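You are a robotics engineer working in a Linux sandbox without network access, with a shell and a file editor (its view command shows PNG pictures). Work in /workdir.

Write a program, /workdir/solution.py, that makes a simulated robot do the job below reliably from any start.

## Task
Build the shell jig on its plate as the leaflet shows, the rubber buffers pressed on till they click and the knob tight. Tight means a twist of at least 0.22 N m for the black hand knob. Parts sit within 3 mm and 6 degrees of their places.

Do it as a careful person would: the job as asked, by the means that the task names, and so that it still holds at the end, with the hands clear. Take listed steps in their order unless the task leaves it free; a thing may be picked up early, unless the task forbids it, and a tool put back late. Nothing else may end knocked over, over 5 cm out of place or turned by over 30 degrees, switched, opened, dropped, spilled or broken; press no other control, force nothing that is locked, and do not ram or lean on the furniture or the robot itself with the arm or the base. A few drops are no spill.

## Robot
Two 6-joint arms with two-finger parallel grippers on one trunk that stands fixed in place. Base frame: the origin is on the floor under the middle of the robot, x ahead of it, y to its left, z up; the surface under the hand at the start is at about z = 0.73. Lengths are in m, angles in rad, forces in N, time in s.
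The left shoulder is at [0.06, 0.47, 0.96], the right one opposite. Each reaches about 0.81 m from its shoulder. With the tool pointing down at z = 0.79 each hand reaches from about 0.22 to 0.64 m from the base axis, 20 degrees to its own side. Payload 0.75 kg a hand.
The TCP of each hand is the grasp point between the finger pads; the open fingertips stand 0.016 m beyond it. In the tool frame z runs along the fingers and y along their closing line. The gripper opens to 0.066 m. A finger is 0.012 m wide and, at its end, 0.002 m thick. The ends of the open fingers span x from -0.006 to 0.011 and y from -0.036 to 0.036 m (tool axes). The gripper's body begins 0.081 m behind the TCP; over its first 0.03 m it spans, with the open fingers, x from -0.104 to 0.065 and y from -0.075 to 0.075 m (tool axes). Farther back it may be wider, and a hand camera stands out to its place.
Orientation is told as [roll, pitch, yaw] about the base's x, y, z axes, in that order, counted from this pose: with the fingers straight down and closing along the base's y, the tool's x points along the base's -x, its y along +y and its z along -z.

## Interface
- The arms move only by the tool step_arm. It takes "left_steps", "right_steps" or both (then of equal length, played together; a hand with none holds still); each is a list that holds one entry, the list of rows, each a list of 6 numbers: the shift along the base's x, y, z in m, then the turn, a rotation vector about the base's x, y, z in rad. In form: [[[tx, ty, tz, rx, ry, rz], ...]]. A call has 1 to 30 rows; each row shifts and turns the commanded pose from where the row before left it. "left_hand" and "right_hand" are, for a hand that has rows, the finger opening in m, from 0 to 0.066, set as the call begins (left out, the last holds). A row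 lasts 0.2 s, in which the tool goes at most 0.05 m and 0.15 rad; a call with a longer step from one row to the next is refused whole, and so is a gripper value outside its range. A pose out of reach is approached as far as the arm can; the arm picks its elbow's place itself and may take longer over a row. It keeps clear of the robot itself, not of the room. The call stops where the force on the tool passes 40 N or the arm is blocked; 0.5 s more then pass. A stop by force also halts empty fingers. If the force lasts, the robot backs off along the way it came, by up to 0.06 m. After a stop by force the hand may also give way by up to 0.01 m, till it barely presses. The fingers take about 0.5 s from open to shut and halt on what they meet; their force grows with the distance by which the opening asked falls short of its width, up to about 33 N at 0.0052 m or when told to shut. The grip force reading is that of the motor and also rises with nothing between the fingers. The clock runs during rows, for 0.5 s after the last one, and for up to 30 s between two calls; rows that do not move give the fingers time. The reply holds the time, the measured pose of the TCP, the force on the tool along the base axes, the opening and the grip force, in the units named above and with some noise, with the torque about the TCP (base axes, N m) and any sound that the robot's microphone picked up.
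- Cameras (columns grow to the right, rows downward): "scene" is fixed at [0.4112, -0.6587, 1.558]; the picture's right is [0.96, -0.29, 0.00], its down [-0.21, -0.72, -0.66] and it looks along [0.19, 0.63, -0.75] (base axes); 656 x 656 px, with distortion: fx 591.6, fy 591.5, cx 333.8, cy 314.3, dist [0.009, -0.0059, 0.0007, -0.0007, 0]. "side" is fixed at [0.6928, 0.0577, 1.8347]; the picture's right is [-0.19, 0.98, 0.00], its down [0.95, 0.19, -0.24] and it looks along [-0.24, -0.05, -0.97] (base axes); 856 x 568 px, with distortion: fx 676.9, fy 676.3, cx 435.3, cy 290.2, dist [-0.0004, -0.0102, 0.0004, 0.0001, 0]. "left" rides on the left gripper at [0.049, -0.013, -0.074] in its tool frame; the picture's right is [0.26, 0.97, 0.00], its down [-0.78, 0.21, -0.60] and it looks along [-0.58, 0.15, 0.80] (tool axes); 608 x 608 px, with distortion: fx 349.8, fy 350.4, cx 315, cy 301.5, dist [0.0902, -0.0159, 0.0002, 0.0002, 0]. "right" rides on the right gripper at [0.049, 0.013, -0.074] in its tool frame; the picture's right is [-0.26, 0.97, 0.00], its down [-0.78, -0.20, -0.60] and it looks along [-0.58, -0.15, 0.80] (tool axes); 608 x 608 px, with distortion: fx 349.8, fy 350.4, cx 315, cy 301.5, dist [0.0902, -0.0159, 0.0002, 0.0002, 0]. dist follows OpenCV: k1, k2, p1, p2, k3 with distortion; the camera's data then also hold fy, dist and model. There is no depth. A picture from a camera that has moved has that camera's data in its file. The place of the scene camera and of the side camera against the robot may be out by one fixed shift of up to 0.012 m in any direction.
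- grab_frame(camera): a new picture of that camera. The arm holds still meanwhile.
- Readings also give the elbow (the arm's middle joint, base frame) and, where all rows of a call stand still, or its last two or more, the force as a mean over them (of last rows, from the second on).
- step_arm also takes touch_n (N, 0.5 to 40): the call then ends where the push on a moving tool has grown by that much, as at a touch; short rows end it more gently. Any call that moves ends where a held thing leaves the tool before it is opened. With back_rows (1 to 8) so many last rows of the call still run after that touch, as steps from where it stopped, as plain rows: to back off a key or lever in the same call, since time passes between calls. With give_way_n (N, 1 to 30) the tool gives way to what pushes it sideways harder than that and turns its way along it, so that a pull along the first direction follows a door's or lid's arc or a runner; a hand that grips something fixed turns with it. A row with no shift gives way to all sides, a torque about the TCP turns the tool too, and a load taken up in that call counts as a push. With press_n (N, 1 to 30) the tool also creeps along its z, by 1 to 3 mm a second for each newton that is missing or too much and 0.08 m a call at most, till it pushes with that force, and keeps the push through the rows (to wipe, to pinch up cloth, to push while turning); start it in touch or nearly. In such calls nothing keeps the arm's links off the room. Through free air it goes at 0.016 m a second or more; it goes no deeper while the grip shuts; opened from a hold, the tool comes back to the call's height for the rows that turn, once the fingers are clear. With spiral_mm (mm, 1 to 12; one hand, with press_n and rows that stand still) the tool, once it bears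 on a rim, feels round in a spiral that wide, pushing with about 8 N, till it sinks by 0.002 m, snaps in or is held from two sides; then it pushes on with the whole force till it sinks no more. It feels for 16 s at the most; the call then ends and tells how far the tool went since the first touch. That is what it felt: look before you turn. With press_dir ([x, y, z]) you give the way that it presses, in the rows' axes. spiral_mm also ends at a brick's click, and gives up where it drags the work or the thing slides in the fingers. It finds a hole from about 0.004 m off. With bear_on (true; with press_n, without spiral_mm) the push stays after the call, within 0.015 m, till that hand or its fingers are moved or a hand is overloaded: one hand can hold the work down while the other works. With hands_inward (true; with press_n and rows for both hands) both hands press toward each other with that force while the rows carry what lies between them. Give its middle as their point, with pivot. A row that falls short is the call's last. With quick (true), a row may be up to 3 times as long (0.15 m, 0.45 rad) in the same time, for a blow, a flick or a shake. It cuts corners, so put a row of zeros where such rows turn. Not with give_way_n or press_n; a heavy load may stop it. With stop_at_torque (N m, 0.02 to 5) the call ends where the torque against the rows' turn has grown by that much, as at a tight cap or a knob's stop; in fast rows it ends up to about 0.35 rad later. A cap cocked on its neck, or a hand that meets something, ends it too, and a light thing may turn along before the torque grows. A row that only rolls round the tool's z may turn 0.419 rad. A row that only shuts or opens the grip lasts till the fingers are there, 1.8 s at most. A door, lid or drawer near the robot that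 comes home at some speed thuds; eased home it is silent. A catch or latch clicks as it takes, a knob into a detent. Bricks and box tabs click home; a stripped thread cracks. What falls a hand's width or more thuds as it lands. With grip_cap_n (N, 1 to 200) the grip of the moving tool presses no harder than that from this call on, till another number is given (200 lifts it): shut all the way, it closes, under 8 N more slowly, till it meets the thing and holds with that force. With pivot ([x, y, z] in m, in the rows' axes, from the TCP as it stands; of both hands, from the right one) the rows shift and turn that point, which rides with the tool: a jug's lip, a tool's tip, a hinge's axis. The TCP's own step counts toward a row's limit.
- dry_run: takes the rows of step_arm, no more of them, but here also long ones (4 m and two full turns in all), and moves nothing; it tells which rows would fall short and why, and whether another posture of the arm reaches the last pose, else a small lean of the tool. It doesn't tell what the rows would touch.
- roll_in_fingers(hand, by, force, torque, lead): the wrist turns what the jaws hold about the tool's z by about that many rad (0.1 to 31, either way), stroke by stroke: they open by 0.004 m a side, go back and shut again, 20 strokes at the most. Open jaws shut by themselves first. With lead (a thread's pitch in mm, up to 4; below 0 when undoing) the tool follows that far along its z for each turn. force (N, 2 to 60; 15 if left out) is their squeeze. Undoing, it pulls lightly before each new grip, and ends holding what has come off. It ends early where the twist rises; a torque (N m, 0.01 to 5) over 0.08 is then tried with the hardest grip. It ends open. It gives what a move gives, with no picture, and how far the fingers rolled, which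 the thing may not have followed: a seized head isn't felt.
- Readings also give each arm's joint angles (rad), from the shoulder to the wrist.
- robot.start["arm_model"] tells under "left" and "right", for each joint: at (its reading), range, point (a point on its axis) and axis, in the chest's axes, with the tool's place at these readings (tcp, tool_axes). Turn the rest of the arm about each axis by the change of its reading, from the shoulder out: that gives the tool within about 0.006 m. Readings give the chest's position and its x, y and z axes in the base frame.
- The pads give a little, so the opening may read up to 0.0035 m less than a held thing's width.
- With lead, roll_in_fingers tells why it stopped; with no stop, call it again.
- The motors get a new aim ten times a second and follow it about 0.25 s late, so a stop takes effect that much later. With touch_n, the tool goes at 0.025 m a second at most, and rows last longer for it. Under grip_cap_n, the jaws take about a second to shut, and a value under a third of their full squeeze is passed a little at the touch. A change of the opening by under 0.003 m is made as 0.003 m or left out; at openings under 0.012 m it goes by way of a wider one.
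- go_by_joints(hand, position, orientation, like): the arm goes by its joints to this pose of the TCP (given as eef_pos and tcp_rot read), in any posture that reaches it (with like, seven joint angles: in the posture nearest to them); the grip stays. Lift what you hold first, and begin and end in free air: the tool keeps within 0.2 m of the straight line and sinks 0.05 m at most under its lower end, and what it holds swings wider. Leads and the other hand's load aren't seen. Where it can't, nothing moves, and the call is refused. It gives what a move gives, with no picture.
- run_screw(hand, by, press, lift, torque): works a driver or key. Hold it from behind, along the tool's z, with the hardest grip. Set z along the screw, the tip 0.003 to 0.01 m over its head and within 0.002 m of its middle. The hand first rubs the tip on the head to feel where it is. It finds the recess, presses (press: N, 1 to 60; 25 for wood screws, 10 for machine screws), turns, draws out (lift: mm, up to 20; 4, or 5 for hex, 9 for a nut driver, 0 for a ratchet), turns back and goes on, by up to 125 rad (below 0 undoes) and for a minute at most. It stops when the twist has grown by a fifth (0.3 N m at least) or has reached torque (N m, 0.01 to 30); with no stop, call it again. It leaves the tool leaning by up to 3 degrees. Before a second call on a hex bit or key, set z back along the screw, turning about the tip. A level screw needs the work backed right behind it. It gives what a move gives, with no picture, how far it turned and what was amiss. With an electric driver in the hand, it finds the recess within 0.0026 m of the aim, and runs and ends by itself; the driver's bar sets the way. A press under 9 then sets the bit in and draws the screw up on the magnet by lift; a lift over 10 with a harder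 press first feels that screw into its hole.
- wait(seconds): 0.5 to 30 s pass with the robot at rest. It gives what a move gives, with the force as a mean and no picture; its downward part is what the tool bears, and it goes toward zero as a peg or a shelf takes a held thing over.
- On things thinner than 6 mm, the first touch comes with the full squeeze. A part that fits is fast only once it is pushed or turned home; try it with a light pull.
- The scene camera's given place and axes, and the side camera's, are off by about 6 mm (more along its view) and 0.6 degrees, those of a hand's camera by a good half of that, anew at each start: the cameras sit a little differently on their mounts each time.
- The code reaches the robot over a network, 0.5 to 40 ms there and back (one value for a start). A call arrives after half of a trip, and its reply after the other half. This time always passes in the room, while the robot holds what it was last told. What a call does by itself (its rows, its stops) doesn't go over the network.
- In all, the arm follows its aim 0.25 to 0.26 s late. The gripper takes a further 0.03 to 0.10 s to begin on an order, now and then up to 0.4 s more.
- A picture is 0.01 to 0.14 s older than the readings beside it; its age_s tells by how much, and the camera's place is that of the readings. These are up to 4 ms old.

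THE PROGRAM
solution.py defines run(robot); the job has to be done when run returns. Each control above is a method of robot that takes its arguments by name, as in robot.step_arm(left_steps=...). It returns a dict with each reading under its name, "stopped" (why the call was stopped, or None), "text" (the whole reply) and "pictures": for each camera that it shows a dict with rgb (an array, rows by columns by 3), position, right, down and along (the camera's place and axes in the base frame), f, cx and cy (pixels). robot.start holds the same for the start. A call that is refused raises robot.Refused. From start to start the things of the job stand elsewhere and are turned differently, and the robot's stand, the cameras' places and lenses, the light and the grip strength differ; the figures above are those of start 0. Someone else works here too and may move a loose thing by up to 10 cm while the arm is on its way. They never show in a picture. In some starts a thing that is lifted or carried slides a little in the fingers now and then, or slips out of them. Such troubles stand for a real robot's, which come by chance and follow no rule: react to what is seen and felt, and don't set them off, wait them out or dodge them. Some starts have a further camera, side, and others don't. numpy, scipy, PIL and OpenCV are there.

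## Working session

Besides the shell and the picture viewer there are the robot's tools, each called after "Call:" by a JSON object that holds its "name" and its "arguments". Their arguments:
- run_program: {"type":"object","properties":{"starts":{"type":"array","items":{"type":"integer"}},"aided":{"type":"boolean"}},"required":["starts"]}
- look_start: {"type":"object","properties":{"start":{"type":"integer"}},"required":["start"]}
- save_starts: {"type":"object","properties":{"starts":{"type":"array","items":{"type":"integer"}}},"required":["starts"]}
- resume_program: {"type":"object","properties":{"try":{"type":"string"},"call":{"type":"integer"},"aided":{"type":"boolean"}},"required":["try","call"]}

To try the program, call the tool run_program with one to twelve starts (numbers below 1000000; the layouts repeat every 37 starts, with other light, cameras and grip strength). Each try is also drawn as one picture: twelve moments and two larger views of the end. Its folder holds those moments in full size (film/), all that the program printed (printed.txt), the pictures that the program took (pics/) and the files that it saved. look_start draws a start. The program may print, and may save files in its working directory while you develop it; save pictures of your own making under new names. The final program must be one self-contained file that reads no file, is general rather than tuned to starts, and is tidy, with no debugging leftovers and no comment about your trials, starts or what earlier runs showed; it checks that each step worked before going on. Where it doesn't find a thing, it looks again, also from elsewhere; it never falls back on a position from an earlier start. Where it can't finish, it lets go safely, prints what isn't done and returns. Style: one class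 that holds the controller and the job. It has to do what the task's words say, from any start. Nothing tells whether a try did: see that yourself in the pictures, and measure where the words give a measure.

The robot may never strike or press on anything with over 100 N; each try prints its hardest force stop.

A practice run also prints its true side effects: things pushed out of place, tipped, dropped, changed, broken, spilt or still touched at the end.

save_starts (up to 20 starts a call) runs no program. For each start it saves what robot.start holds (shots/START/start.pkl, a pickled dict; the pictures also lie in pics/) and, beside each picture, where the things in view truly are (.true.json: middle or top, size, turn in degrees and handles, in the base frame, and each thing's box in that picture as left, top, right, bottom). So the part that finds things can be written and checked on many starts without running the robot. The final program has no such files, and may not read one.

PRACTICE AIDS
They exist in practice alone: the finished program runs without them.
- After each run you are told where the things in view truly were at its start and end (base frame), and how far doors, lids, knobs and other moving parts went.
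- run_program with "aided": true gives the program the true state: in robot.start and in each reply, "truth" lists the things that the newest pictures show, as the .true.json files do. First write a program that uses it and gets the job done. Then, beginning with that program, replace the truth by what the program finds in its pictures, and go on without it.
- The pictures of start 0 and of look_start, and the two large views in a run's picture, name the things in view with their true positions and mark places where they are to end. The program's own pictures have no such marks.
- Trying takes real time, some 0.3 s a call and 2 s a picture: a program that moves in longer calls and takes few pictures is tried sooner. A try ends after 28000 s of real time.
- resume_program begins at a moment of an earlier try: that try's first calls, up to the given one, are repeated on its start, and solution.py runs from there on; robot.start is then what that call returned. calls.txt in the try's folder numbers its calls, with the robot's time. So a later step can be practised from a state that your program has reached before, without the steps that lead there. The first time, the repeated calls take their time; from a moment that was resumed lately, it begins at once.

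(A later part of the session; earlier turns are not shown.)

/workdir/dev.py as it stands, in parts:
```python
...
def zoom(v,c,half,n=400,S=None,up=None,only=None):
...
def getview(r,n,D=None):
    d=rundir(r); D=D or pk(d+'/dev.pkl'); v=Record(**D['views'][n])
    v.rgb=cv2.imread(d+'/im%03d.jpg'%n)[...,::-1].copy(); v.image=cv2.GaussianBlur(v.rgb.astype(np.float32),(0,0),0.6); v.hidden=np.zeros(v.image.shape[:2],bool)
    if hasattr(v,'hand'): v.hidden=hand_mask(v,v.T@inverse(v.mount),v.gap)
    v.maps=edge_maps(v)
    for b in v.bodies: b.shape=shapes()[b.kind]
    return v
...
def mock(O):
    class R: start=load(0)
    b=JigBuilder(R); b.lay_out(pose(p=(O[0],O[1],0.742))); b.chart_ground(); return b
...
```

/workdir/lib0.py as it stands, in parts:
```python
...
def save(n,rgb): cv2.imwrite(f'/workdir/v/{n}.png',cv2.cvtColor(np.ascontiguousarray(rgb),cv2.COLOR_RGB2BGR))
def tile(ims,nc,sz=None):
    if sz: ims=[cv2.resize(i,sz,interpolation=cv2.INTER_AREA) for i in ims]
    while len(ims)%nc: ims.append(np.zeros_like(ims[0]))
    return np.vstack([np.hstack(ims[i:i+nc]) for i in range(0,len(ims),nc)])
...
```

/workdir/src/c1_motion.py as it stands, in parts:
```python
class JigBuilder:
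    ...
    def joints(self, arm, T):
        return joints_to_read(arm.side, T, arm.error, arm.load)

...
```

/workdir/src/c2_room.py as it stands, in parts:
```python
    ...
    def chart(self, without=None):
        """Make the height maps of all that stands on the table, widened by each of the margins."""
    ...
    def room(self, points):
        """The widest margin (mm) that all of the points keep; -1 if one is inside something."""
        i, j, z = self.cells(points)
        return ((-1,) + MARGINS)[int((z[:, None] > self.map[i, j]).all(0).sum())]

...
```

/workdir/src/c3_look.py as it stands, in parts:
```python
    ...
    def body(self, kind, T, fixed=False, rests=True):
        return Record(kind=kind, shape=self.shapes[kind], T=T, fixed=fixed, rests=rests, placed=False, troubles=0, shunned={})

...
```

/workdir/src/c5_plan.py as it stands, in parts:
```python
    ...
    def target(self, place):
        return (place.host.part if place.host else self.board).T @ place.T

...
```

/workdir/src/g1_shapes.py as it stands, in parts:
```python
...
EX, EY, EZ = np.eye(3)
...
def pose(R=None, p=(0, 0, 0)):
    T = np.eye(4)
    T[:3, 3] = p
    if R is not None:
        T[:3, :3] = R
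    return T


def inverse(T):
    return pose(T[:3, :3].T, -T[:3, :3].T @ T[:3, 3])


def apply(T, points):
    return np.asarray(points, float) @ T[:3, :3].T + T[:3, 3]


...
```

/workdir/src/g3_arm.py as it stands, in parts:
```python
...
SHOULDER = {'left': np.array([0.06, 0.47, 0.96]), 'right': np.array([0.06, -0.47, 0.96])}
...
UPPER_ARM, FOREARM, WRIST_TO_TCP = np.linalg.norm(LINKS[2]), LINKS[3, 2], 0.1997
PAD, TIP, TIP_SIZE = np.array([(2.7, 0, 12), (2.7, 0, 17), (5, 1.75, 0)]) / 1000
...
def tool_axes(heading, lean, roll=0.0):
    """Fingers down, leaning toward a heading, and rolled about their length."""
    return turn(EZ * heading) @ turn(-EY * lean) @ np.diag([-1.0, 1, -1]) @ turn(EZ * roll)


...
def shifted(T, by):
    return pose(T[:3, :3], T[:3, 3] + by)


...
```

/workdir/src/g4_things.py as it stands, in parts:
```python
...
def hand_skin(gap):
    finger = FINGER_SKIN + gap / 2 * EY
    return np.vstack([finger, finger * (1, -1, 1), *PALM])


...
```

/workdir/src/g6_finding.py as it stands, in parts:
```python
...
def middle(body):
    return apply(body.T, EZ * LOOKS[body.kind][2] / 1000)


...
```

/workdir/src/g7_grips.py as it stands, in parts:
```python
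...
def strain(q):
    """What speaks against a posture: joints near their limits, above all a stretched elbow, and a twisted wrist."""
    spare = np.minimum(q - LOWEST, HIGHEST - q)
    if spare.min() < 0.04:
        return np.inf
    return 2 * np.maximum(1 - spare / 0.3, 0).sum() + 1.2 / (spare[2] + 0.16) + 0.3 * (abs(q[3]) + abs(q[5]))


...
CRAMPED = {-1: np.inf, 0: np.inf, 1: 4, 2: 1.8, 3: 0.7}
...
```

```bash
cd /workdir && cat src/c6_handle.py src/c7_job.py harness.py e6.py e7.py lg.sh
```

```text
    # ------------------------------------------------------------ taking and setting
    def follow(self, view, part, usual, unusual):
        """Lay a part that is not held on its edges in a view. False if they are not there."""
        fit, _ = find_again(view, part, self.bodies, apply(part.T, part.shape.outline.mean(0)), usual, unusual)
        if fit.score > 0.38:
            part.T = fit.motion @ part.T
        return fit.score > 0.38

    def pick(self, part, hold):
        arm = hold.arm
        part.T = hold.upright
        ahead = inverse(part.T) @ hold.T @ hold.H
        back = -(part.T @ ahead)[:3, 2] * BACK_OFF
        self.travel(arm, shifted(part.T @ ahead, back))
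        self.set_fingers(arm, hold.opening)
        if not self.follow(self.look(arm), part, FOLLOWING_SPREAD[part.rests], GUESS_SPREAD[part.rests]):
            raise RuntimeError('the %s is no longer where it was' % part.kind)
        self.arrive(arm, shifted(part.T @ ahead, 0.55 * back), 0.35 * back, within=0.0015)
        self.arrive(arm, part.T @ ahead, 0.4 * back, within=0.0013)
        self.set_fingers(arm, 0)
        if not -0.0055 < arm.gap - WIDTH[part.kind] / 1000 < 0.0035:
            raise RuntimeError('the fingers did not close on the %s' % part.kind)
        pad = pose(p=apply(hold.H, PAD))
        off = twist_between(inverse(self.hand(arm)) @ part.T @ pad, inverse(hold.H) @ pad)
        arm.held, arm.grip = part, nudged(inverse(hold.H), off * (0, 1, 0, 1, 0, 1), PAD)
        arm.taken, arm.load, part.fixed = arm.grip, MASS.get(part.kind, 0.01), False
        arm.source = Record(**{**vars(hold), 'T': part.T @ ahead @ inverse(hold.H)})
        self.shift(arm, 0.03 * EZ)

    def observe(self, arm):
        """Find where the hand truly is and how the part sits in it, also if that has slid."""
        if self.see_held(arm, self.look(arm)) < 0.35:
            raise RuntimeError('the %s is not to be seen in the hand' % arm.held.kind)

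    def push(self, arm, point, force, steps=3):
        """Bear down at a point with a force, little by little."""
        lead = torques(arm.side, arm.q, point, -force * EZ) / STIFFNESS
        slack = arm.q + usual_lag(arm.side, arm.q, np.sign(lead) * (np.abs(lead) > 0.002), arm.load)
        self.send(arm, [chain(arm.side, slack + lead * k / steps)[0] for k in range(1, steps + 1)], pause=2)

    def press(self, arm, point, forces):
        """Bear down at a point of the hand, harder and harder, till there is a click."""
        for force in forces:
            if not self.clicked:
                self.push(arm, apply(self.hand(arm), point), force, 4)
        self.ease(arm)

    def ease(self, arm):
        """Take a push off."""
        slack = chain(arm.side, arm.q + usual_lag(arm.side, arm.q, 0, arm.load))[0]
        self.send(arm, between(arm.aim, slack, 0.02))

    def height(self, arm, target, points):
        return (apply(arm.held.T, points) - apply(target, points))[:, 2].mean()

    def lower(self, arm, target, height, points, force, short):
        """Let a held part down to a height over its target, if need be with a push. False if it stays `short` of that."""
        left = self.height(arm, target, points) - height
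        if left > short:
            self.shift(arm, -left * EZ, step=0.003 + 0.03 * left)
        for share in (0.5, 1):
            if self.height(arm, target, points) - height > short:
                self.push(arm, apply(arm.held.T, points).mean(0), share * force)
        return self.height(arm, target, points) - height <= short

    def enter(self, arm, target, entry, depth, points):
        """Lead a held part some depth into a mouth that it meets at the height `entry`. The way in is first
        rehearsed in the air. After a miss the part is looked at anew."""
        for attempt in range(8):
            aside = 0.0007 * (attempt > 1) * (EX * np.cos(2.4 * attempt) + EY * np.sin(2.4 * attempt))
            above, inside = (shifted(target, aside + up * EZ) @ inverse(arm.grip) for up in (entry + 0.005, entry - depth))
            self.arrive(arm, above, (0.01 + depth) * EZ, apply(arm.grip, points))
            self.come_in(arm, inside, (0.01 + depth) * EZ, apply(arm.grip, points).mean(0))
            if self.lower(arm, target, entry - depth, points, 2.5, depth / 2):
                return
            self.shift(arm, HOVER * EZ)
            self.observe(arm)
        raise RuntimeError('the %s does not go in' % arm.held.kind)

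    def put(self, hold, entries, points):
        """Bring a held part over its place, lead it through the mouths on its way and let it down."""
        arm, target = hold.arm, hold.T
        self.travel(arm, shifted(target, (max(entries, default=0) + HOVER) * EZ) @ inverse(arm.grip))
        self.observe(arm)
        if not len(entries):
            self.arrive(arm, shifted(target, 0.004 * EZ) @ inverse(arm.grip), 0.012 * EZ, apply(arm.grip, points), 0.0015)
        for entry in entries:
            if entry < entries[0] - 2 * HOVER:
                self.lower(arm, target, entry + HOVER, points, 3, 0.004)
                self.observe(arm)
            self.enter(arm, target, entry, min(entry, 0.005), points)
        return self.lower(arm, target, -0.001, points, 5 if len(entries) else 2, 0.001)

    def release(self, arm, opening):
        """Open the fingers and draw them back."""
        self.ease(arm)
        self.set_fingers(arm, opening)
        arm.held, arm.load = None, 0.0
        self.shift(arm, -BACK_OFF * self.hand(arm)[:3, 2])

    def press_home(self, part):
        """Press on a part's top with the shut fingertips of the arm that does so best, and tell which that was."""
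        def top():
            return apply(part.T, part.shape.outline[:, 2].max() * EZ)

        arm, T, tip = self.fingertip_pose(part, top())
        self.travel(arm, shifted(T, HOVER * EZ))
        self.follow(self.look(arm), part, SEATED_SPREAD, GUESS_SPREAD[False])
        self.set_fingers(arm, 0)
        T = shifted(T, top() - apply(T, tip))
        self.arrive(arm, shifted(T, 0.005 * EZ), 0.015 * EZ, [tip], 0.001)
        self.come_in(arm, shifted(T, -0.003 * EZ), 0.015 * EZ, tip)
        self.press(arm, tip, (3, 7, 11, 15, 19) if part.kind == 'buffer' else (3, 7))
        self.glide(arm, shifted(T, HOVER * EZ))
        self.set_fingers(arm, 0.035)
        return arm

    # ------------------------------------------------------------ the job
    def prepare(self):
        """Find how the cameras sit, where the board is, how the arms err and where the small parts lie."""
        for arm in self.arms:
            self.find_mount(arm)
        self.start_arms()
        if self.find_board(self.picture('scene')) < 0.3:
            raise RuntimeError('the plate is not to be seen')
        for arm in self.arms:
            self.calibrate(arm)

    def set_down(self, hold, points):
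        """Put the held part on the mat, and see how it has come to lie."""
        part = hold.arm.held
        self.put(hold, (), points)
        self.release(hold.arm, hold.opening)
        part.T, part.rests = shifted(hold.T, (part.T - hold.T)[:3, 3] * (1, 1, 0)), True
        if not self.follow(self.look(hold.arm), part, FOLLOWING_SPREAD[True], GUESS_SPREAD[True]):
            raise RuntimeError('the %s did not stay where it was put' % part.kind)

    def carry(self, part, goals):
        """Take a part, by way of as many stops on the mat as it needs, till it is held as one of the goals asks."""
        goals = [(goal, self.holds_at(part, goal)) for goal in goals]
        for _ in range(5):
            take, place, hold = self.next_move(part, goals)
            self.pick(part, take)
            if any(place is goal for goal, _ in goals):
                return hold
            self.set_down(hold, place.points)
        raise RuntimeError('the %s does not come to lie as it should' % part.kind)

    def choose(self, kind):
        """The part of a kind that is next: the nearest rib in the rack, or the loose part with the most room."""
        if kind not in LOOKS:
            return next(body for body in self.bodies if body.kind == kind and not body.placed)
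        for _ in range(4):
            if kind in self.lost or not self.loose(kind):
                self.seek([kind], self.lost.pop(kind, None), 1 if self.loose(kind) else 3)
            for part in sorted(self.loose(kind), key=lambda part: (part.troubles, -self.elbow_room(part)))[:1]:
                if self.examine(part):
                    return part
                self.lost[kind] = middle(part)
        raise RuntimeError('no %s is to be found' % kind)

    def elbow_room(self, part):
        return min((np.linalg.norm(middle(part) - middle(other)) for other in self.loose() if other is not part), default=1)

    def misfit(self, part, place):
        """How far a part is beside its place and above it, and how much it leans."""
        target = self.target(place)
        T = min((part.T @ like for like in likenesses(part.kind)), key=lambda T: np.abs(T - target)[:3, :3].sum())
        off = apply(T, place.points) - apply(target, place.points)
        return np.linalg.norm(off[:, :2], axis=1).max(), off[:, 2].max(), np.arccos(min(T[2, 2], 1))

    def sits(self, arm, part, place):
        """Look whether a part that was let go is at its place. If so, tells whether it is all the way down."""
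        if not self.follow(self.look(arm), part, SEATED_SPREAD, GUESS_SPREAD[False]):
            raise RuntimeError('the %s is not at its place' % part.kind)
        beside, above, lean = self.misfit(part, place)
        if beside > 0.003 or lean > 0.6 or above > place.entries[0]:
            raise RuntimeError('the %s sits beside its place' % part.kind)
        return above < 0.002 and lean < 0.07

    def fill(self, place):
        part = self.choose(place.kind)
        part.troubles += 1
        hold = self.carry(part, [place])
        arm, self.clicked = hold.arm, False
        self.put(hold, [0.003] if hold.perch else place.entries, place.points)
        if place.kind == 'buffer' and not hold.perch:
            self.press(arm, PAD, (8, 11))
        self.release(arm, hold.opening)
        part.T = self.target(place) if self.clicked else hold.upright
        for _ in range(3):
            if self.sits(arm, part, place) and (self.clicked or place.kind != 'buffer'):
                place.part, part.placed, part.fixed = part, True, part.kind not in LOOKS
                return
            arm = self.press_home(part)
            part.T = self.target(place) if self.clicked else part.T
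        raise RuntimeError('the %s does not go home' % part.kind)

    def recover(self):
        """After a trouble: note what was dropped, put back what is still held, and get the hands clear."""
        for arm in self.arms:
            part = arm.held
            if part and arm.gap < 0.004:
                self.dropped(arm)
            elif part:
                try:
                    self.shift(arm, HOVER * EZ)
                    self.put_back(arm)
                except RuntimeError:
                    if arm.held and arm.gap > 0.004:
                        raise
                    self.dropped(arm)
            if arm.opening == 0:
                self.release(arm, min(arm.gap + 0.012, OPEN))

    def dropped(self, arm):
        part, arm.held, arm.load = arm.held, None, 0.0
        if part and part.kind in LOOKS:
            self.forget(part)
            self.lost[part.kind] = middle(part)
        elif part:
            part.T = arm.source.T

    def put_back(self, arm):
        part = arm.held
        if part.kind in LOOKS:
            return self.set_down(arm.source, np.array([LOOKS[part.kind][2] * EZ]) / 1000)
        foot = part.shape.outline[:, 2].min()
        self.put(arm.source, [RACK_HIGH / 1000], np.array([(-0.045, 0, foot), (0.045, 0, foot)]))
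        self.release(arm, arm.source.opening)
        part.T = arm.source.T
import pickle,time,traceback,copy
np.set_printoptions(linewidth=200,suppress=True)
KINDS={'long rib':'long rib','low cross rib':'low rib','tall cross rib':'tall rib','stop post':'post','heel pin':'pin','brass sleeve':'sleeve','clamp strap':'strap','rubber buffer':'buffer','black hand knob':'knob'}
LOG=open('log.txt','w')
def log(*a): print(*a,file=LOG,flush=True)
class Spy:
    def __init__(s,r): s.r=r; s.start=r.start; s.Refused=r.Refused; s.n=0; s.np=0; s.log=[]; s.truth=r.start.get('truth'); s.t0=time.time(); s.tr=0; s.start0=s.truth
    def __getattr__(s,name):
        f=getattr(s.r,name)
        def g(**k):
            t=time.time(); x=f(**k); s.tr+=time.time()-t; s.n+=1
            if name=='grab_frame': s.np+=1; s.pic=x['pictures'][k['camera']]
            if x.get('truth'): s.truth=x['truth']
            s.log.append((name,k,{a:b for a,b in x.items() if a not in('pictures','truth')}))
            if x.get('stopped'): log('   STOPPED',s.n,x['stopped'])
            for l in x.get('text','').split('\n'):
                if any(w in l.lower() for w in('sound','microphone','click','thud','heard')): log('   SOUND',s.n,l)
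            return x
        return g
def mm(v): return str((np.array(v)*1000).round(1).tolist()).replace(',','')
def showh(h,b):
    T=h.T@h.H; R=T[:3,:3]
    return '%s cost %.1f pad %s rel %.0f lean %.0f skew %.0f cam %s open %.0f q %s%s'%(h.arm.side,h.cost,mm(apply(h.H,PAD)),np.degrees(np.arccos(-h.H[2,2])),np.degrees(np.arccos(-R[2,2])),np.degrees(np.arcsin(R[2,1])),'under' if R[2,0]<=0 else 'over',h.opening*1000,b.joints(h.arm,T).round(2),' perch'*h.perch)
def light(b):
    return Record(**{k:(v.copy() if isinstance(v,np.ndarray) else v) for k,v in vars(b).items() if k!='shape'})
def tilt(T): return np.degrees(np.arccos(np.clip(T[2,2],-1,1)))
def boxc(part): return apply(part.T,(part.shape.outline.max(0)+part.shape.outline.min(0))/2)
class Dev(JigBuilder):
    def __init__(s,robot):
        super().__init__(Spy(robot)); s.views=[]; s.drives=[]
        lo=[t['centre'] for t in s.robot.start0 or [] if t['name']=='tall cross rib']
        s.O=np.array([lo[0][0]+0.01,lo[0][1]-0.259,0.742]) if lo else None
    def p(s,*a): log('[%d %.0fs]'%(s.robot.n,time.time()-s.robot.t0),*a)
    def picture(s,camera):
        v=super().picture(camera); v.n=len(s.views); v.cam=camera; v.call=s.robot.n; v.truth=s.robot.truth; s.flush(); s.views.append(v)
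        cv2.imwrite('im%03d.jpg'%v.n,s.robot.pic['rgb'][...,::-1],[cv2.IMWRITE_JPEG_QUALITY,97,cv2.IMWRITE_JPEG_SAMPLING_FACTOR,cv2.IMWRITE_JPEG_SAMPLING_FACTOR_444]); return v
    def flush(s):
        if s.views and not hasattr(s.views[-1],'bodies'): s.note(s.views[-1])
        for v in s.views[:-4]: v.image=v.masks=v.maps=v.hidden=None
    def note(s,v):
        v.bodies=[light(b) for b in s.bodies]
        for a in s.arms:
            if a.side==v.cam and a.mount is not None: v.hand=s.hand(a); v.gap=a.gap; v.q=a.q.copy(); v.load=a.load; v.mount=a.mount; v.grip=a.grip; v.taken=a.taken
    def look(s,arm):
        T=s.hand(arm); v=super().look(arm); d=twist_between(s.hand(arm),T); s.p('look',arm.side,'im',v.n,'score %.2f'%v.score,'corr',mm(d)); return v
    def see_held(s,arm,view):
        g=arm.grip.copy(); r=super().see_held(arm,view); s.p('  held','%.2f'%r,'grip',mm(twist_between(arm.grip@pose(p=apply(inverse(g),PAD)),g@pose(p=apply(inverse(g),PAD)))),s.desc(arm.held),s.tr(arm.held)); return r
    def tr(s,part):
        th=[t for t in (s.robot.truth or []) if KINDS.get(t['name'])==part.kind]
        if not th or s.O is None: return ''
        c=apply(inverse(s.board.T),boxc(part)); t=min(th,key=lambda t:np.linalg.norm(t['centre']-s.O-c))
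        return 'TRUE %s tilt %s'%(mm(t['centre']-s.O),t['tilt'])
    def desc(s,part): return '%s %s tilt %.0f'%(part.kind,mm(apply(inverse(s.board.T),boxc(part))),tilt(part.T))
    def follow(s,view,part,*a):
        T=part.T.copy(); r=super().follow(view,part,*a); s.p('  follow',r,mm(twist_between(part.T,T)),s.desc(part),s.tr(part)); return r
    def examine(s,part):
        r=super().examine(part); s.p('examine',r,s.desc(part),'rests',part.rests,s.tr(part)); return r
    def seek(s,*a,**k):
        s.p('seek',a[0]); super().seek(*a,**k); s.p('sought; missing',s.missing())
        for p in s.loose(None if len(a[0])>1 else a[0][0]): log('     ',s.desc(p),'%.2f'%p.score)
    def next_move(s,part,goals):
        t=time.time(); r=super().next_move(part,goals); s.p('PLAN %.0fs'%(time.time()-t),s.desc(part),'\n     take',showh(r[0],s),'\n     put ',showh(r[2],s),'at',mm(apply(inverse(s.board.T),r[2].T[:3,3])),'tilt %.0f'%tilt(r[2].T)); return r
    def pick(s,part,hold):
        try: super().pick(part,hold)
        finally: s.p('picked',part.kind,'gap',hold.arm.gap)
    def push(s,arm,point,force,*a):
        T=s.hand(arm); super().push(arm,point,force,*a); s.p('    push',force,'moved',mm(twist_between(s.hand(arm),T)),'F',s.reading[arm.side+'_contact_force'],'gap',arm.gap)
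    def lower(s,arm,target,height,points,*a,**k):
        n=s.robot.n; r=super().lower(arm,target,height,points,*a,**k); s.p('  lower to',mm(height),r,'calls',s.robot.n-n,'off',mm(twist_between(arm.held.T,shifted(target,height*EZ)))); return r
    def send(s,arm,*a,**k):
        s.flush(); return super().send(arm,*a,**k)
    def drive(s,arm,path,**k):
        q0=arm.q.copy(); super().drive(arm,path,**k)
        s.drives.append(Record(side=arm.side,n=s.robot.n,q0=q0,goal=path[-1],q=arm.q.copy(),aim=joints_for(arm.side,arm.aim),trim=arm.trim.copy(),way=arm.way,load=arm.load,k=k,rows=len(path),F=s.reading[arm.side+'_contact_force'],M=s.reading[arm.side+'_moment']))
    def arrive(s,arm,T,*a,**k):
        n=s.robot.n; super().arrive(arm,T,*a,**k); s.p('  arrive',s.robot.n-n,'to',mm(twist_between(s.hand(arm),T)))
    def dump(s):
        s.flush()
        pickle.dump(dict(views=[{k:x for k,x in vars(v).items() if k not in('image','hidden','masks','maps')} for v in s.views],drives=s.drives,log=s.robot.log,errors=[a.error for a in s.arms]),open('dev.pkl','wb'))
        print('real %.0f s, of it robot %.0f s, calls %d, pictures %d, sim %.0f s'%(time.time()-s.robot.t0,s.robot.tr,s.robot.n,s.robot.np,s.reading['time_s']))
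    def checkpoint(s,name):
        st={k:v for k,v in vars(s).items() if k not in('robot','shapes','grips','map','views','drives','reading','ground')}
        class P(pickle.Pickler):
            def persistent_id(_,o): return next((k for k,x in s.shapes.items() if x is o),None)
        with open('ck_%s.pkl'%name,'wb') as f: P(f).dump(st)
        s.p('CHECKPOINT',name)
    def restore(s):
        import io,base64,zlib
        class U(pickle.Unpickler):
            def persistent_load(_,k): return s.shapes[k]
        sts=[U(io.BytesIO(zlib.decompress(base64.b64decode(d)))).load() for d in CKS]
        st=min(sts,key=lambda st:sum(np.abs(a.q-c.q).sum() for a,c in zip(st['arms'],s.arms)))
        log('restore',sum(np.abs(a.q-c.q).sum() for a,c in zip(st['arms'],s.arms)))
        vars(s).update(st); s.chart_ground()
        s.read(s.robot.start)
def attempt(b,pl,tries=2):
    b.p('=== PLACE',b.places.index(pl) if 0 else [p is pl for p in b.places].index(True),pl.kind,mm(pl.T[:3,3]))
    for k in range(tries):
        try: b.fill(pl); b.checkpoint('p%d'%[p is pl for p in b.places].index(True)); return True
        except RuntimeError as e: b.p('!!! TROUBLE',e); b.recover()
def run(robot):
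    b=Dev(robot)
    try: main(b)
    except Exception as e: traceback.print_exc(file=LOG); print('EXC',repr(e))
    b.dump()
def main(b):
    b.prepare(); b.checkpoint('cal')
    b.seek(list(LOOKS),rounds=1); b.checkpoint('seek')
    order=b.places[:5]+[b.places[k] for k in (6,8,10)]+b.places[11:15]+[b.places[k] for k in (9,5,7)]
    for n,pl in enumerate(order):
        b.p('=== PLACE',n,pl.kind,mm(pl.T[:3,3]))
        b.fill(pl); b.checkpoint('p%d'%n)
def main(b):
    b.restore(); arm=b.right
    bufs=sorted([p for p in b.loose('buffer') if middle(p)[0]<0.64],key=lambda p:np.linalg.norm(middle(p)-(0.5,-0.2,0.75)))
    for part,(w,delta,cap) in zip(bufs[:3]*2,((12,4,8),(20,3.5,8),(24,3,14),(16,4,33),(0,8,5),(0,8,12))):
        b.examine(part); w=np.radians(w); lean=np.radians(24)
        R=turn(EX*w)@tool_axes(0,lean,0); zm=14-delta-10*np.sin(w)
        pad=np.array([0,delta*np.tan(w)/2-5*np.sin(w),zm+5*np.cos(w)/np.cos(lean)])/1000
        H=pose(R,pad-R@PAD); b.grips['buffer']=[Record(H=H,cost=0)]
        hs=b.holds(part,part.T,0.04); hold=min(hs.values(),key=lambda h:h.cost); arm=hold.arm
        b.p('=== w',np.degrees(w),'cap',cap,showh(hold,b))
        b.send(arm,[],pause=1,grip_cap_n=cap)
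        b.pick(part,hold); b.p('force',b.reading[arm.side+'_gripper_force'])
        b.observe(arm)
        T=b.hand(arm); b.travel(arm,shifted(T,(-0.03,0,0.1))); b.robot.wait(seconds=10); b.travel(arm,T); b.p('gap',arm.gap); b.observe(arm)
        b.set_down(arm.source,np.zeros((1,3)))
#!/bin/bash
# lg.sh run start [tail n]
grep -v '^  File\|^    [a-z~^]\|^Traceback\|^               ' $(ls -d runs/$1_start$2)/log.txt | cut -c1-${W:-190} | tail -${3:-30}
```

```bash
cd /workdir; cat dev.py | head -90; cat sh.py; ls runs
```

```text
import pickle,glob,time,sys
import build
exec(build.core())
from lib0 import save,tile,pk,load,truth
np.set_printoptions(linewidth=200,suppress=True)
def mm(v): return (np.array(v)*1000).round(1)
def readq(r,h): return np.array(r[h+'_joint angles'])[[0,1,3,4,5,6]]*MIRROR[h]
def zoom(v,c,half,n=400,S=None,up=None,only=None):
    "virtual camera from the same eye looking at c; half = half width (m) at c"
    z=unit(c-v.T[:3,3]); u=EZ if up is None else np.array(up,float); x=unit(np.cross(z,u)); y=np.cross(z,x)
    g=(np.arange(n)+0.5-n/2)/(n/2)*half; P=c+g[None,:,None]*x+g[:,None,None]*y
    uv=project(v,P.reshape(-1,3)).reshape(n,n,2).astype(np.float32)
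    im=np.clip(cv2.remap(v.image,uv[...,0],uv[...,1],cv2.INTER_CUBIC),0,255).astype(np.uint8)
    d=np.linalg.norm(c-v.T[:3,3])
    for b in only or S or []:
        k=visible_edges(v,b,S,2); Q=apply(b.T,b.shape.point[k])-v.T[:3,3]
        for q in Q:
            u=np.array([q@x,q@y])/(q@z)*d/half*n/2+n/2-0.5
            if abs(u-n/2).max()<n/2: cv2.circle(im,tuple((u*16).astype(int)),14,(255,0,0),-1,cv2.LINE_AA,4)
    return im
def label(im,t):
    im=np.ascontiguousarray(im); cv2.putText(im,str(t),(3,14),0,0.5,(0,0,255),1); return im
_K={}
def shapes():
    if not _K: _K.update(kit_shapes())
    return _K
def rundir(r): return sorted(glob.glob('/workdir/runs/%03d_*'%r))[0] if isinstance(r,int) else r
def getview(r,n,D=None):
    d=rundir(r); D=D or pk(d+'/dev.pkl'); v=Record(**D['views'][n])
    v.rgb=cv2.imread(d+'/im%03d.jpg'%n)[...,::-1].copy(); v.image=cv2.GaussianBlur(v.rgb.astype(np.float32),(0,0),0.6); v.hidden=np.zeros(v.image.shape[:2],bool)
    if hasattr(v,'hand'): v.hidden=hand_mask(v,v.T@inverse(v.mount),v.gap)
    v.maps=edge_maps(v)
    for b in v.bodies: b.shape=shapes()[b.kind]
    return v
def overlay(v,S=None,sc=1):
    S=S or v.bodies; im=cv2.resize(np.clip(v.image,0,255).astype(np.uint8),None,fx=sc,fy=sc,interpolation=cv2.INTER_CUBIC)
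    for b in S:
        k=visible_edges(v,b,S,4)
        if not len(k): continue
        P=apply(b.T,b.shape.point[k]); off,_,tr=match_edges(v,P,b.shape.tangent[k]@b.T[:3,:3].T,1)
        for u,t in zip(project(v,P),tr): cv2.circle(im,tuple((((u+0.5)*sc-0.5)*16).astype(int)),14,(0,90,255) if t>0.3 else (255,0,0),-1,cv2.LINE_AA,4)
    return label(im[::-1,::-1].copy() if getattr(v,'cam','') in SHOULDER else im,getattr(v,'n',''))
def offline(v):
    b=JigBuilder.__new__(JigBuilder); b.shapes=shapes(); b.bodies=list(v.bodies); b.board=b.bodies[0]; b.chart_ground()
    b.arms=[Record(side=s,held=None,mat_colour=np.array([115.,134,123])) for s in SHOULDER]; b.left,b.right=b.arms; return b
def mock(O):
    class R: start=load(0)
    b=JigBuilder(R); b.lay_out(pose(p=(O[0],O[1],0.742))); b.chart_ground(); return b
def show(h,b):
    T=h.T@h.H; R=T[:3,:3]; pad=mm(apply(h.H,PAD))
    return '%s cost %.1f pad %s lean %.0f skew %.0f cam %s heading %.0f open %.0f q %s'%(h.arm.side,h.cost,pad,np.degrees(np.arccos(-R[2,2])),np.degrees(np.arcsin(R[2,1])),'under' if R[2,0]<=0 else 'over',np.degrees(np.arctan2(-R[1,0],-R[0,0])),h.opening*1000,b.joints(h.arm,T).round(2))
# sh.py rundir list-of-views [scale]
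from dev import *
r=[d for d in sorted(glob.glob('runs/*')) if d.endswith(sys.argv[1])][-1] if not sys.argv[1].startswith('runs') else sys.argv[1]
D=pk(r+'/dev.pkl'); ns=eval(sys.argv[2]); ns=[n if n>=0 else len(D['views'])+n for n in ns]
ims=[overlay(getview(r,n,D)) for n in ns]; sz=int(sys.argv[3]) if len(sys.argv)>3 else 608
save('a',tile(ims,min(len(ims),1900//sz),(sz,sz)))
002_start1
004_start0
005_start0
006_start0
007_start6
008_start6
009_start6
010_start6
011_start6
012_start20
012_start5
012_start6
013_start47
013_start48
013_start49
013_start51
013_start52
013_start53
013_start55
013_start59
013_start65
013_start67
013_start72
013_start73
014_start20
014_start6
015_start20
015_start6
016_start20
016_start6
017_start101
017_start117
017_start131
017_start2
017_start20
017_start43
017_start57
017_start6
017_start80
017_start94
018_start0
018_start2
018_start20
018_start21
018_start5
018_start6
019_start2
020_start2
021_start2
```

View /workdir/start0/pics/000_scene.png

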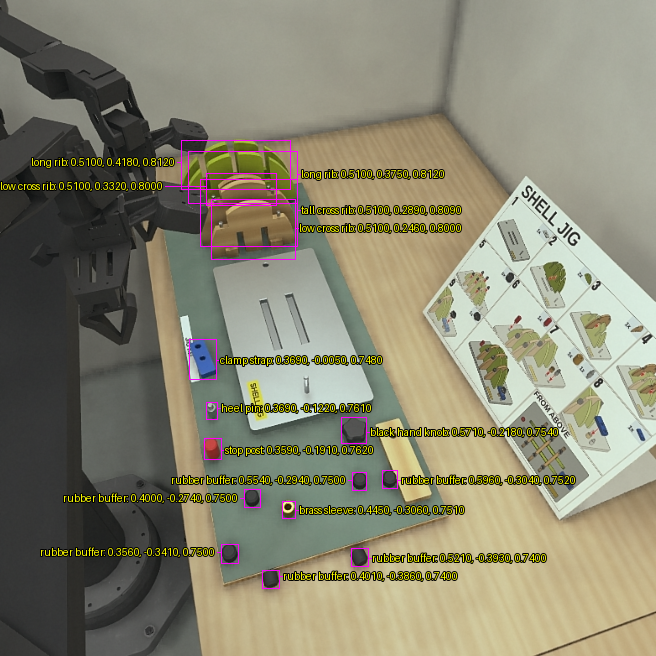

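```bash
cd /workdir && cat > t.py <<'EOF'
from dev import *
def built(O,n=5):
    b=mock(O); b.bodies=[b.board]
    for pl in b.places[:n]:
        pl.part=b.body(pl.kind,b.target(pl),fixed=True); pl.part.placed=True; b.bodies.append(pl.part)
    return b
if __name__=='__main__':
  for O in ((0.52,0.03),(0.52,0.08),(0.52,0.13),(0.47,0.03)):
    b=built(O)
    for k in (5,7,9):
        pl=b.places[k]; T=b.target(pl); part=b.body('buffer',T); b.chart(without=part)
        skin=hand_skin(0.024); out=[]
        for arm in b.arms:
            best=[]
            for z in (8.5,11.5,13):
              for lean in range(0,100,4):
                for hd in range(0,360,4):
                    for roll in (0,np.pi):
                        R=tool_axes(np.radians(hd),np.radians(lean),roll); H=pose(R,T[:3,3]+z/1000*EZ-R@PAD)
                        w=H[:3,3]-WRIST_TO_TCP*R[:,2]-SHOULDER[arm.side]
                        if np.linalg.norm(w)>0.603: continue
                        s=max(strain(b.joints(arm,shifted(H,u*EZ))) for u in (0,0.02))
                        if s==np.inf: continue
                        r=b.room(apply(H,skin))
                        if r>0: best.append((round(s+CRAMPED.get(r,0),1),z,lean,hd,int(roll>0),r,b.joints(arm,H).round(2).tolist()))
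            best.sort(); print(O,k,arm.side,len(best),best[:2],flush=True)
EOF
time python3 t.py
```

```text
(0.52, 0.03) 5 left 0 []
(0.52, 0.03) 5 right 0 []
(0.52, 0.03) 7 left 0 []
(0.52, 0.03) 7 right 0 []
(0.52, 0.03) 9 left 0 []
(0.52, 0.03) 9 right 0 []
(0.52, 0.08) 5 left 11 [(np.float64(6.6), 13, 24, 0, 0, 2, [-0.73, 0.98, 0.64, 0.3, 1.21, -0.8]), (np.float64(7.8), 13, 24, 356, 0, 1, [-0.73, 0.96, 0.7, 0.27, 1.16, -0.72])]
(0.52, 0.08) 5 right 0 []
(0.52, 0.08) 7 left 0 []
(0.52, 0.08) 7 right 0 []
(0.52, 0.08) 9 left 47 [(np.float64(4.0), 13, 16, 16, 0, 3, [-0.64, 0.95, 0.75, 0.23, 1.27, -0.97]), (np.float64(4.6), 13, 12, 8, 0, 3, [-0.61, 0.98, 0.69, 0.15, 1.32, -0.78])]
(0.52, 0.08) 9 right 0 []
(0.52, 0.13) 5 left 81 [(np.float64(2.7), 13, 16, 356, 0, 5, [-0.63, 0.9, 0.78, 0.16, 1.23, -0.6]), (np.float64(2.7), 13, 20, 356, 0, 3, [-0.64, 0.84, 0.91, 0.21, 1.11, -0.64])]
(0.52, 0.13) 5 right 0 []
(0.52, 0.13) 7 left 1 [(np.float64(9.6), 13, 20, 340, 0, 1, [-0.7, 1.04, 0.6, 0.13, 1.18, -0.38])]
(0.52, 0.13) 7 right 0 []
(0.52, 0.13) 9 left 236 [(np.float64(2.2), 13, 8, 4, 0, 5, [-0.52, 0.88, 0.88, 0.08, 1.27, -0.61]), (np.float64(2.2), 13, 8, 8, 0, 5, [-0.52, 0.88, 0.87, 0.09, 1.28, -0.68])]
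(0.52, 0.13) 9 right 0 []
(0.47, 0.03) 5 left 11 [(np.float64(6.8), 13, 24, 0, 0, 2, [-0.86, 0.99, 0.64, 0.33, 1.25, -0.92]), (np.float64(7.8), 13, 24, 356, 0, 1, [-0.85, 0.96, 0.69, 0.31, 1.2, -0.85])]
(0.47, 0.03) 5 right 0 []
(0.47, 0.03) 7 left 0 []
(0.47, 0.03) 7 right 0 []
(0.47, 0.03) 9 left 94 [(np.float64(3.5), 13, 16, 16, 0, 3, [-0.76, 0.92, 0.82, 0.25, 1.27, -1.1]), (np.float64(3.6), 13, 12, 8, 0, 3, [-0.73, 0.93, 0.79, 0.17, 1.3, -0.91])]
(0.47, 0.03) 9 right 0 []
real	1m56.056s
user	1m58.213s
sys	0m0.681s
```

```bash
cd /workdir && grep -n 'held\|===\|picked\|look' runs/021_start2/log.txt | cut -c1-200 | head -30; grep -n 'held\|===\|picked\|look' runs/019_start2/log.txt | cut -c1-200 | head -20
```

```text
2:[3 13s] look right im 0 score 0.74 corr [-0.9 0.0 0.3 -1.4 -1.0 0.5]
4:[3 14s] === w 12.000000000000002 cap 8 right cost 2.4 pad [0.0 -0.6 13.3] rel 27 lean 27 skew 12 cam under open 32 q [ 0.34  0.73  1.55  0.69  0.67 -0.94]
5:[7 23s] look right im 1 score 0.77 corr [-1.2 -2.2 -2.9 -0.1 -1.2 -0.1]
9:[12 46s] picked buffer gap 0.0191
11:[13 48s] look right im 2 score 0.69 corr [-1.1 -1.4 -1.7 -0.3 -0.8 -0.0]
12:[13 48s]   held 0.58 grip [-2.2 -9.3 1.2 -1.9 0.1 2.5] buffer [7.2 -290.3 37.1] tilt 1 TRUE [5.0 -292.0 39.0] tilt 4
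14:[17 76s] look right im 3 score 0.69 corr [0.0 -0.4 -2.4 -0.2 -0.1 -0.2]
15:[17 77s]   held 0.59 grip [-4.2 1.4 2.1 -0.1 -0.0 0.1] buffer [5.8 -290.0 37.6] tilt 1 TRUE [4.0 -292.0 39.0] tilt 4
16:[19 82s] look right im 4 score 0.71 corr [-0.5 -0.6 -0.5 -0.2 0.0 0.0]
17:[19 83s]   held 0.59 grip [-0.1 -0.7 0.0 0.0 -0.0 0.0] buffer [5.4 -289.8 29.4] tilt 0 TRUE [3.0 -291.0 31.0] tilt 4
20:[25 105s] look right im 5 score 0.78 corr [0.2 -0.4 -0.3 -0.3 0.1 -0.3]
22:[28 112s] look right im 6 score 0.79 corr [-0.1 -0.2 -0.4 -0.4 -0.4 0.5]
24:[28 115s] === w 20.0 cap 8 right cost 5.9 pad [0.0 -1.1 12.2] rel 31 lean 31 skew 20 cam under open 27 q [ 0.26  0.84  1.37  0.75  0.7  -0.67]
25:[32 129s] look right im 7 score 0.78 corr [-0.6 -0.5 -0.3 -0.6 -0.5 0.4]
29:[36 145s] picked buffer gap 0.0187
31:[37 147s] look right im 8 score 0.76 corr [-0.6 -0.5 0.1 -0.3 -0.1 0.3]
32:[37 148s]   held 0.24 grip [0.0 0.0 0.0 0.0 0.0 0.0] buffer [62.1 -308.0 38.3] tilt 0 TRUE [63.0 -306.0 36.0] tilt 17
41:    raise RuntimeError('the %s is not to be seen in the hand' % arm.held.kind)
2:[0 2s] === PLACE 9 buffer [56.0 0.0 72.1]
5:[3 20s] look left im 0 score 0.00 corr [0.0 0.0 0.0 0.0 0.0 0.0]
20:[5 37s] look left im 1 score 0.53 corr [1.3 0.3 -2.0 -3.1 1.0 -1.0]
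35:[7 49s] look left im 2 score 0.68 corr [0.1 -0.3 0.0 -1.6 2.2 -1.8]
51:[9 65s] look left im 3 score 0.71 corr [-1.5 1.0 0.0 -0.3 1.4 -1.1]
66:[11 81s] look left im 4 score 0.72 corr [-1.1 0.8 -0.1 -0.1 0.7 -0.6]
81:[13 95s] look left im 5 score 0.71 corr [-0.6 0.7 -0.1 -0.3 1.0 -0.8]
96:[15 109s] look left im 6 score 0.72 corr [-0.9 0.7 -0.1 -0.3 0.8 -0.7]
111:[15 114s] === PLACE 5 buffer [56.0 0.0 94.9]
113:[17 125s] look left im 7 score 0.70 corr [-0.6 0.9 -0.2 -0.3 0.8 -1.0]
128:[19 140s] look left im 8 score 0.71 corr [-0.4 0.6 0.7 0.1 0.4 -0.6]
143:[21 154s] look left im 9 score 0.72 corr [-0.1 0.8 -0.8 -0.4 0.6 -0.3]
158:[23 166s] look left im 10 score 0.72 corr [-0.2 0.6 0.5 0.1 0.6 -0.6]
174:[25 178s] look left im 11 score 0.72 corr [-0.7 0.6 -0.5 -0.4 0.4 -0.2]
189:[27 187s] look left im 12 score 0.72 corr [-0.4 0.5 -0.3 -0.1 0.3 -0.2]
204:[29 199s] look left im 13 score 0.72 corr [-0.2 0.3 -0.2 -0.1 0.4 -0.3]
219:[31 208s] look left im 14 score 0.72 corr [-0.2 0.4 -0.1 -0.2 0.3 -0.2]
234:[31 213s] === PLACE 7 buffer [56.0 0.0 72.1]
236:[33 223s] look left im 15 score 0.73 corr [-0.3 0.3 0.2 -0.2 0.8 -0.6]
251:[35 237s] look left im 16 score 0.72 corr [-1.0 0.5 0.4 -0.3 0.5 -0.4]
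```

```bash
cd /workdir && grep -n 'held\|picked' runs/020_start2/log.txt | cut -c1-170 | head; grep -n 'look' runs/020_start2/log.txt | cut -c1-40 | head -12; cat > t.py <<'EOF'
from dev import *
ims=[]
for r,n in (('runs/021_start2',2),('runs/021_start2',8),('runs/020_start2',2)):
    v=getview(r,n); H=v.T@inverse(v.mount)
    held=min((b for b in v.bodies if b.kind=='buffer'),key=lambda b:np.linalg.norm(b.T[:3,3]-H[:3,3]))
    c=middle(held); print(v.gap)
    v.image=np.clip(255*(v.image/255)**0.55,0,255).astype(np.float32)
    ims+=[zoom(v,c,0.022,450,up=-H[:3,2])]
    held.T=H@v.taken
    ims+=[zoom(v,c,0.022,450,S=[held],up=-H[:3,2])]
save('a',tile(ims[::2]+ims[1::2],3,(450,450)))
EOF
python3 t.py
```

```text
16:[14 115s] picked buffer gap 0.0172
18:[16 125s]   held 0.63 grip [-0.6 -15.8 0.4 -1.7 -0.3 2.6] buffer [-141.9 -9.7 27.7] tilt 1 TRUE [-143.0 -12.0 29.0] tilt 0
31:[33 180s] picked buffer gap 0.0168
33:[35 190s]   held 0.68 grip [1.5 -18.4 -0.6 -2.8 0.3 2.6] buffer [62.6 3.3 139.9] tilt 0 TRUE [60.0 2.0 142.0] tilt 1
51:[55 279s] picked buffer gap 0.0168
53:[57 289s]   held 0.60 grip [-0.8 -10.7 0.3 -1.6 -0.3 2.6] buffer [58.7 -65.1 122.0] tilt 24 TRUE [56.0 -65.0 124.0] tilt 24
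3:[3 13s] look left im 0 score 0.69 corr
7:[7 41s] look right im 1 score 0.67 cor
12:[10 105s] look right im 2 score 0.78 
17:[16 125s] look right im 3 score 0.69 
22:[25 148s] look right im 4 score 0.67 
27:[29 171s] look left im 5 score 0.73 c
32:[35 189s] look left im 6 score 0.65 c
38:[44 219s] look left im 7 score 0.67 c
42:[48 234s] look right im 8 score 0.74 
47:[51 269s] look right im 9 score 0.68 
52:[57 289s] look right im 10 score 0.67
57:[66 320s] look right im 11 score 0.67
0.0191
0.0187
0.032Traceback (most recent call last):
  File "/workdir/t.py", line 9, in <module>
    held.T=H@v.taken
           ~^~~~~~~~
ValueError: matmul: Input operand 1 does not have enough dimensions (has 0, gufunc core with signature (n?,k),(k,m?)->(n?,m?) requires 1)
```

View /workdir/v/a.png

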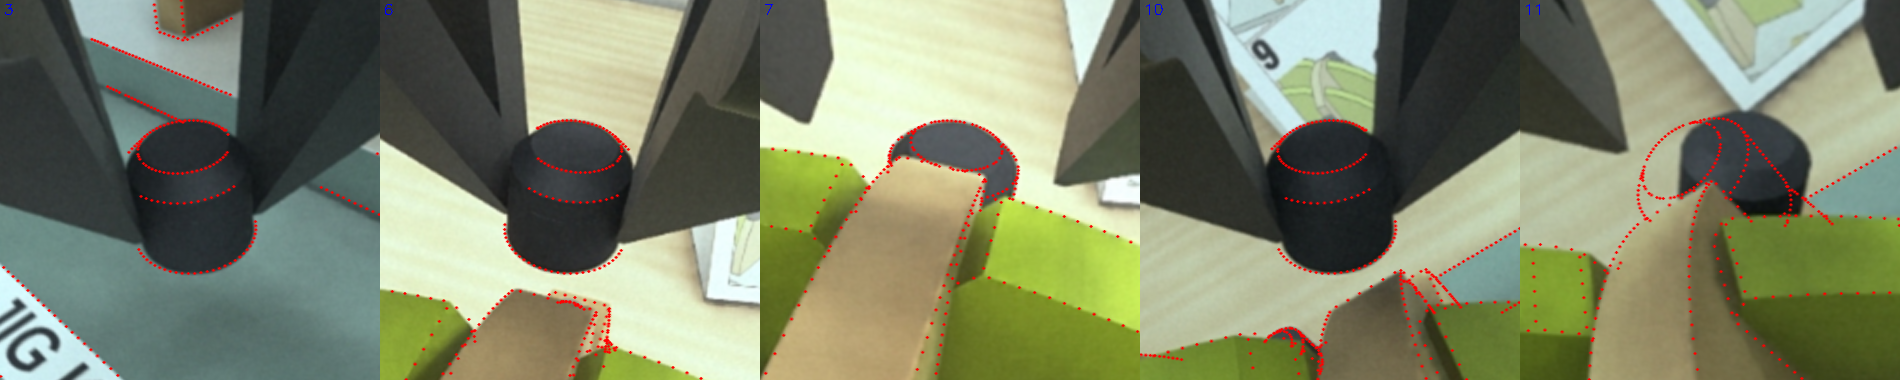

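```bash
cd /workdir && sed -i "s/('runs\/020_start2',2)/('runs\/020_start2',3)/" t.py && python3 t.py
```

```text
0.0191
0.0187
0.0172
```

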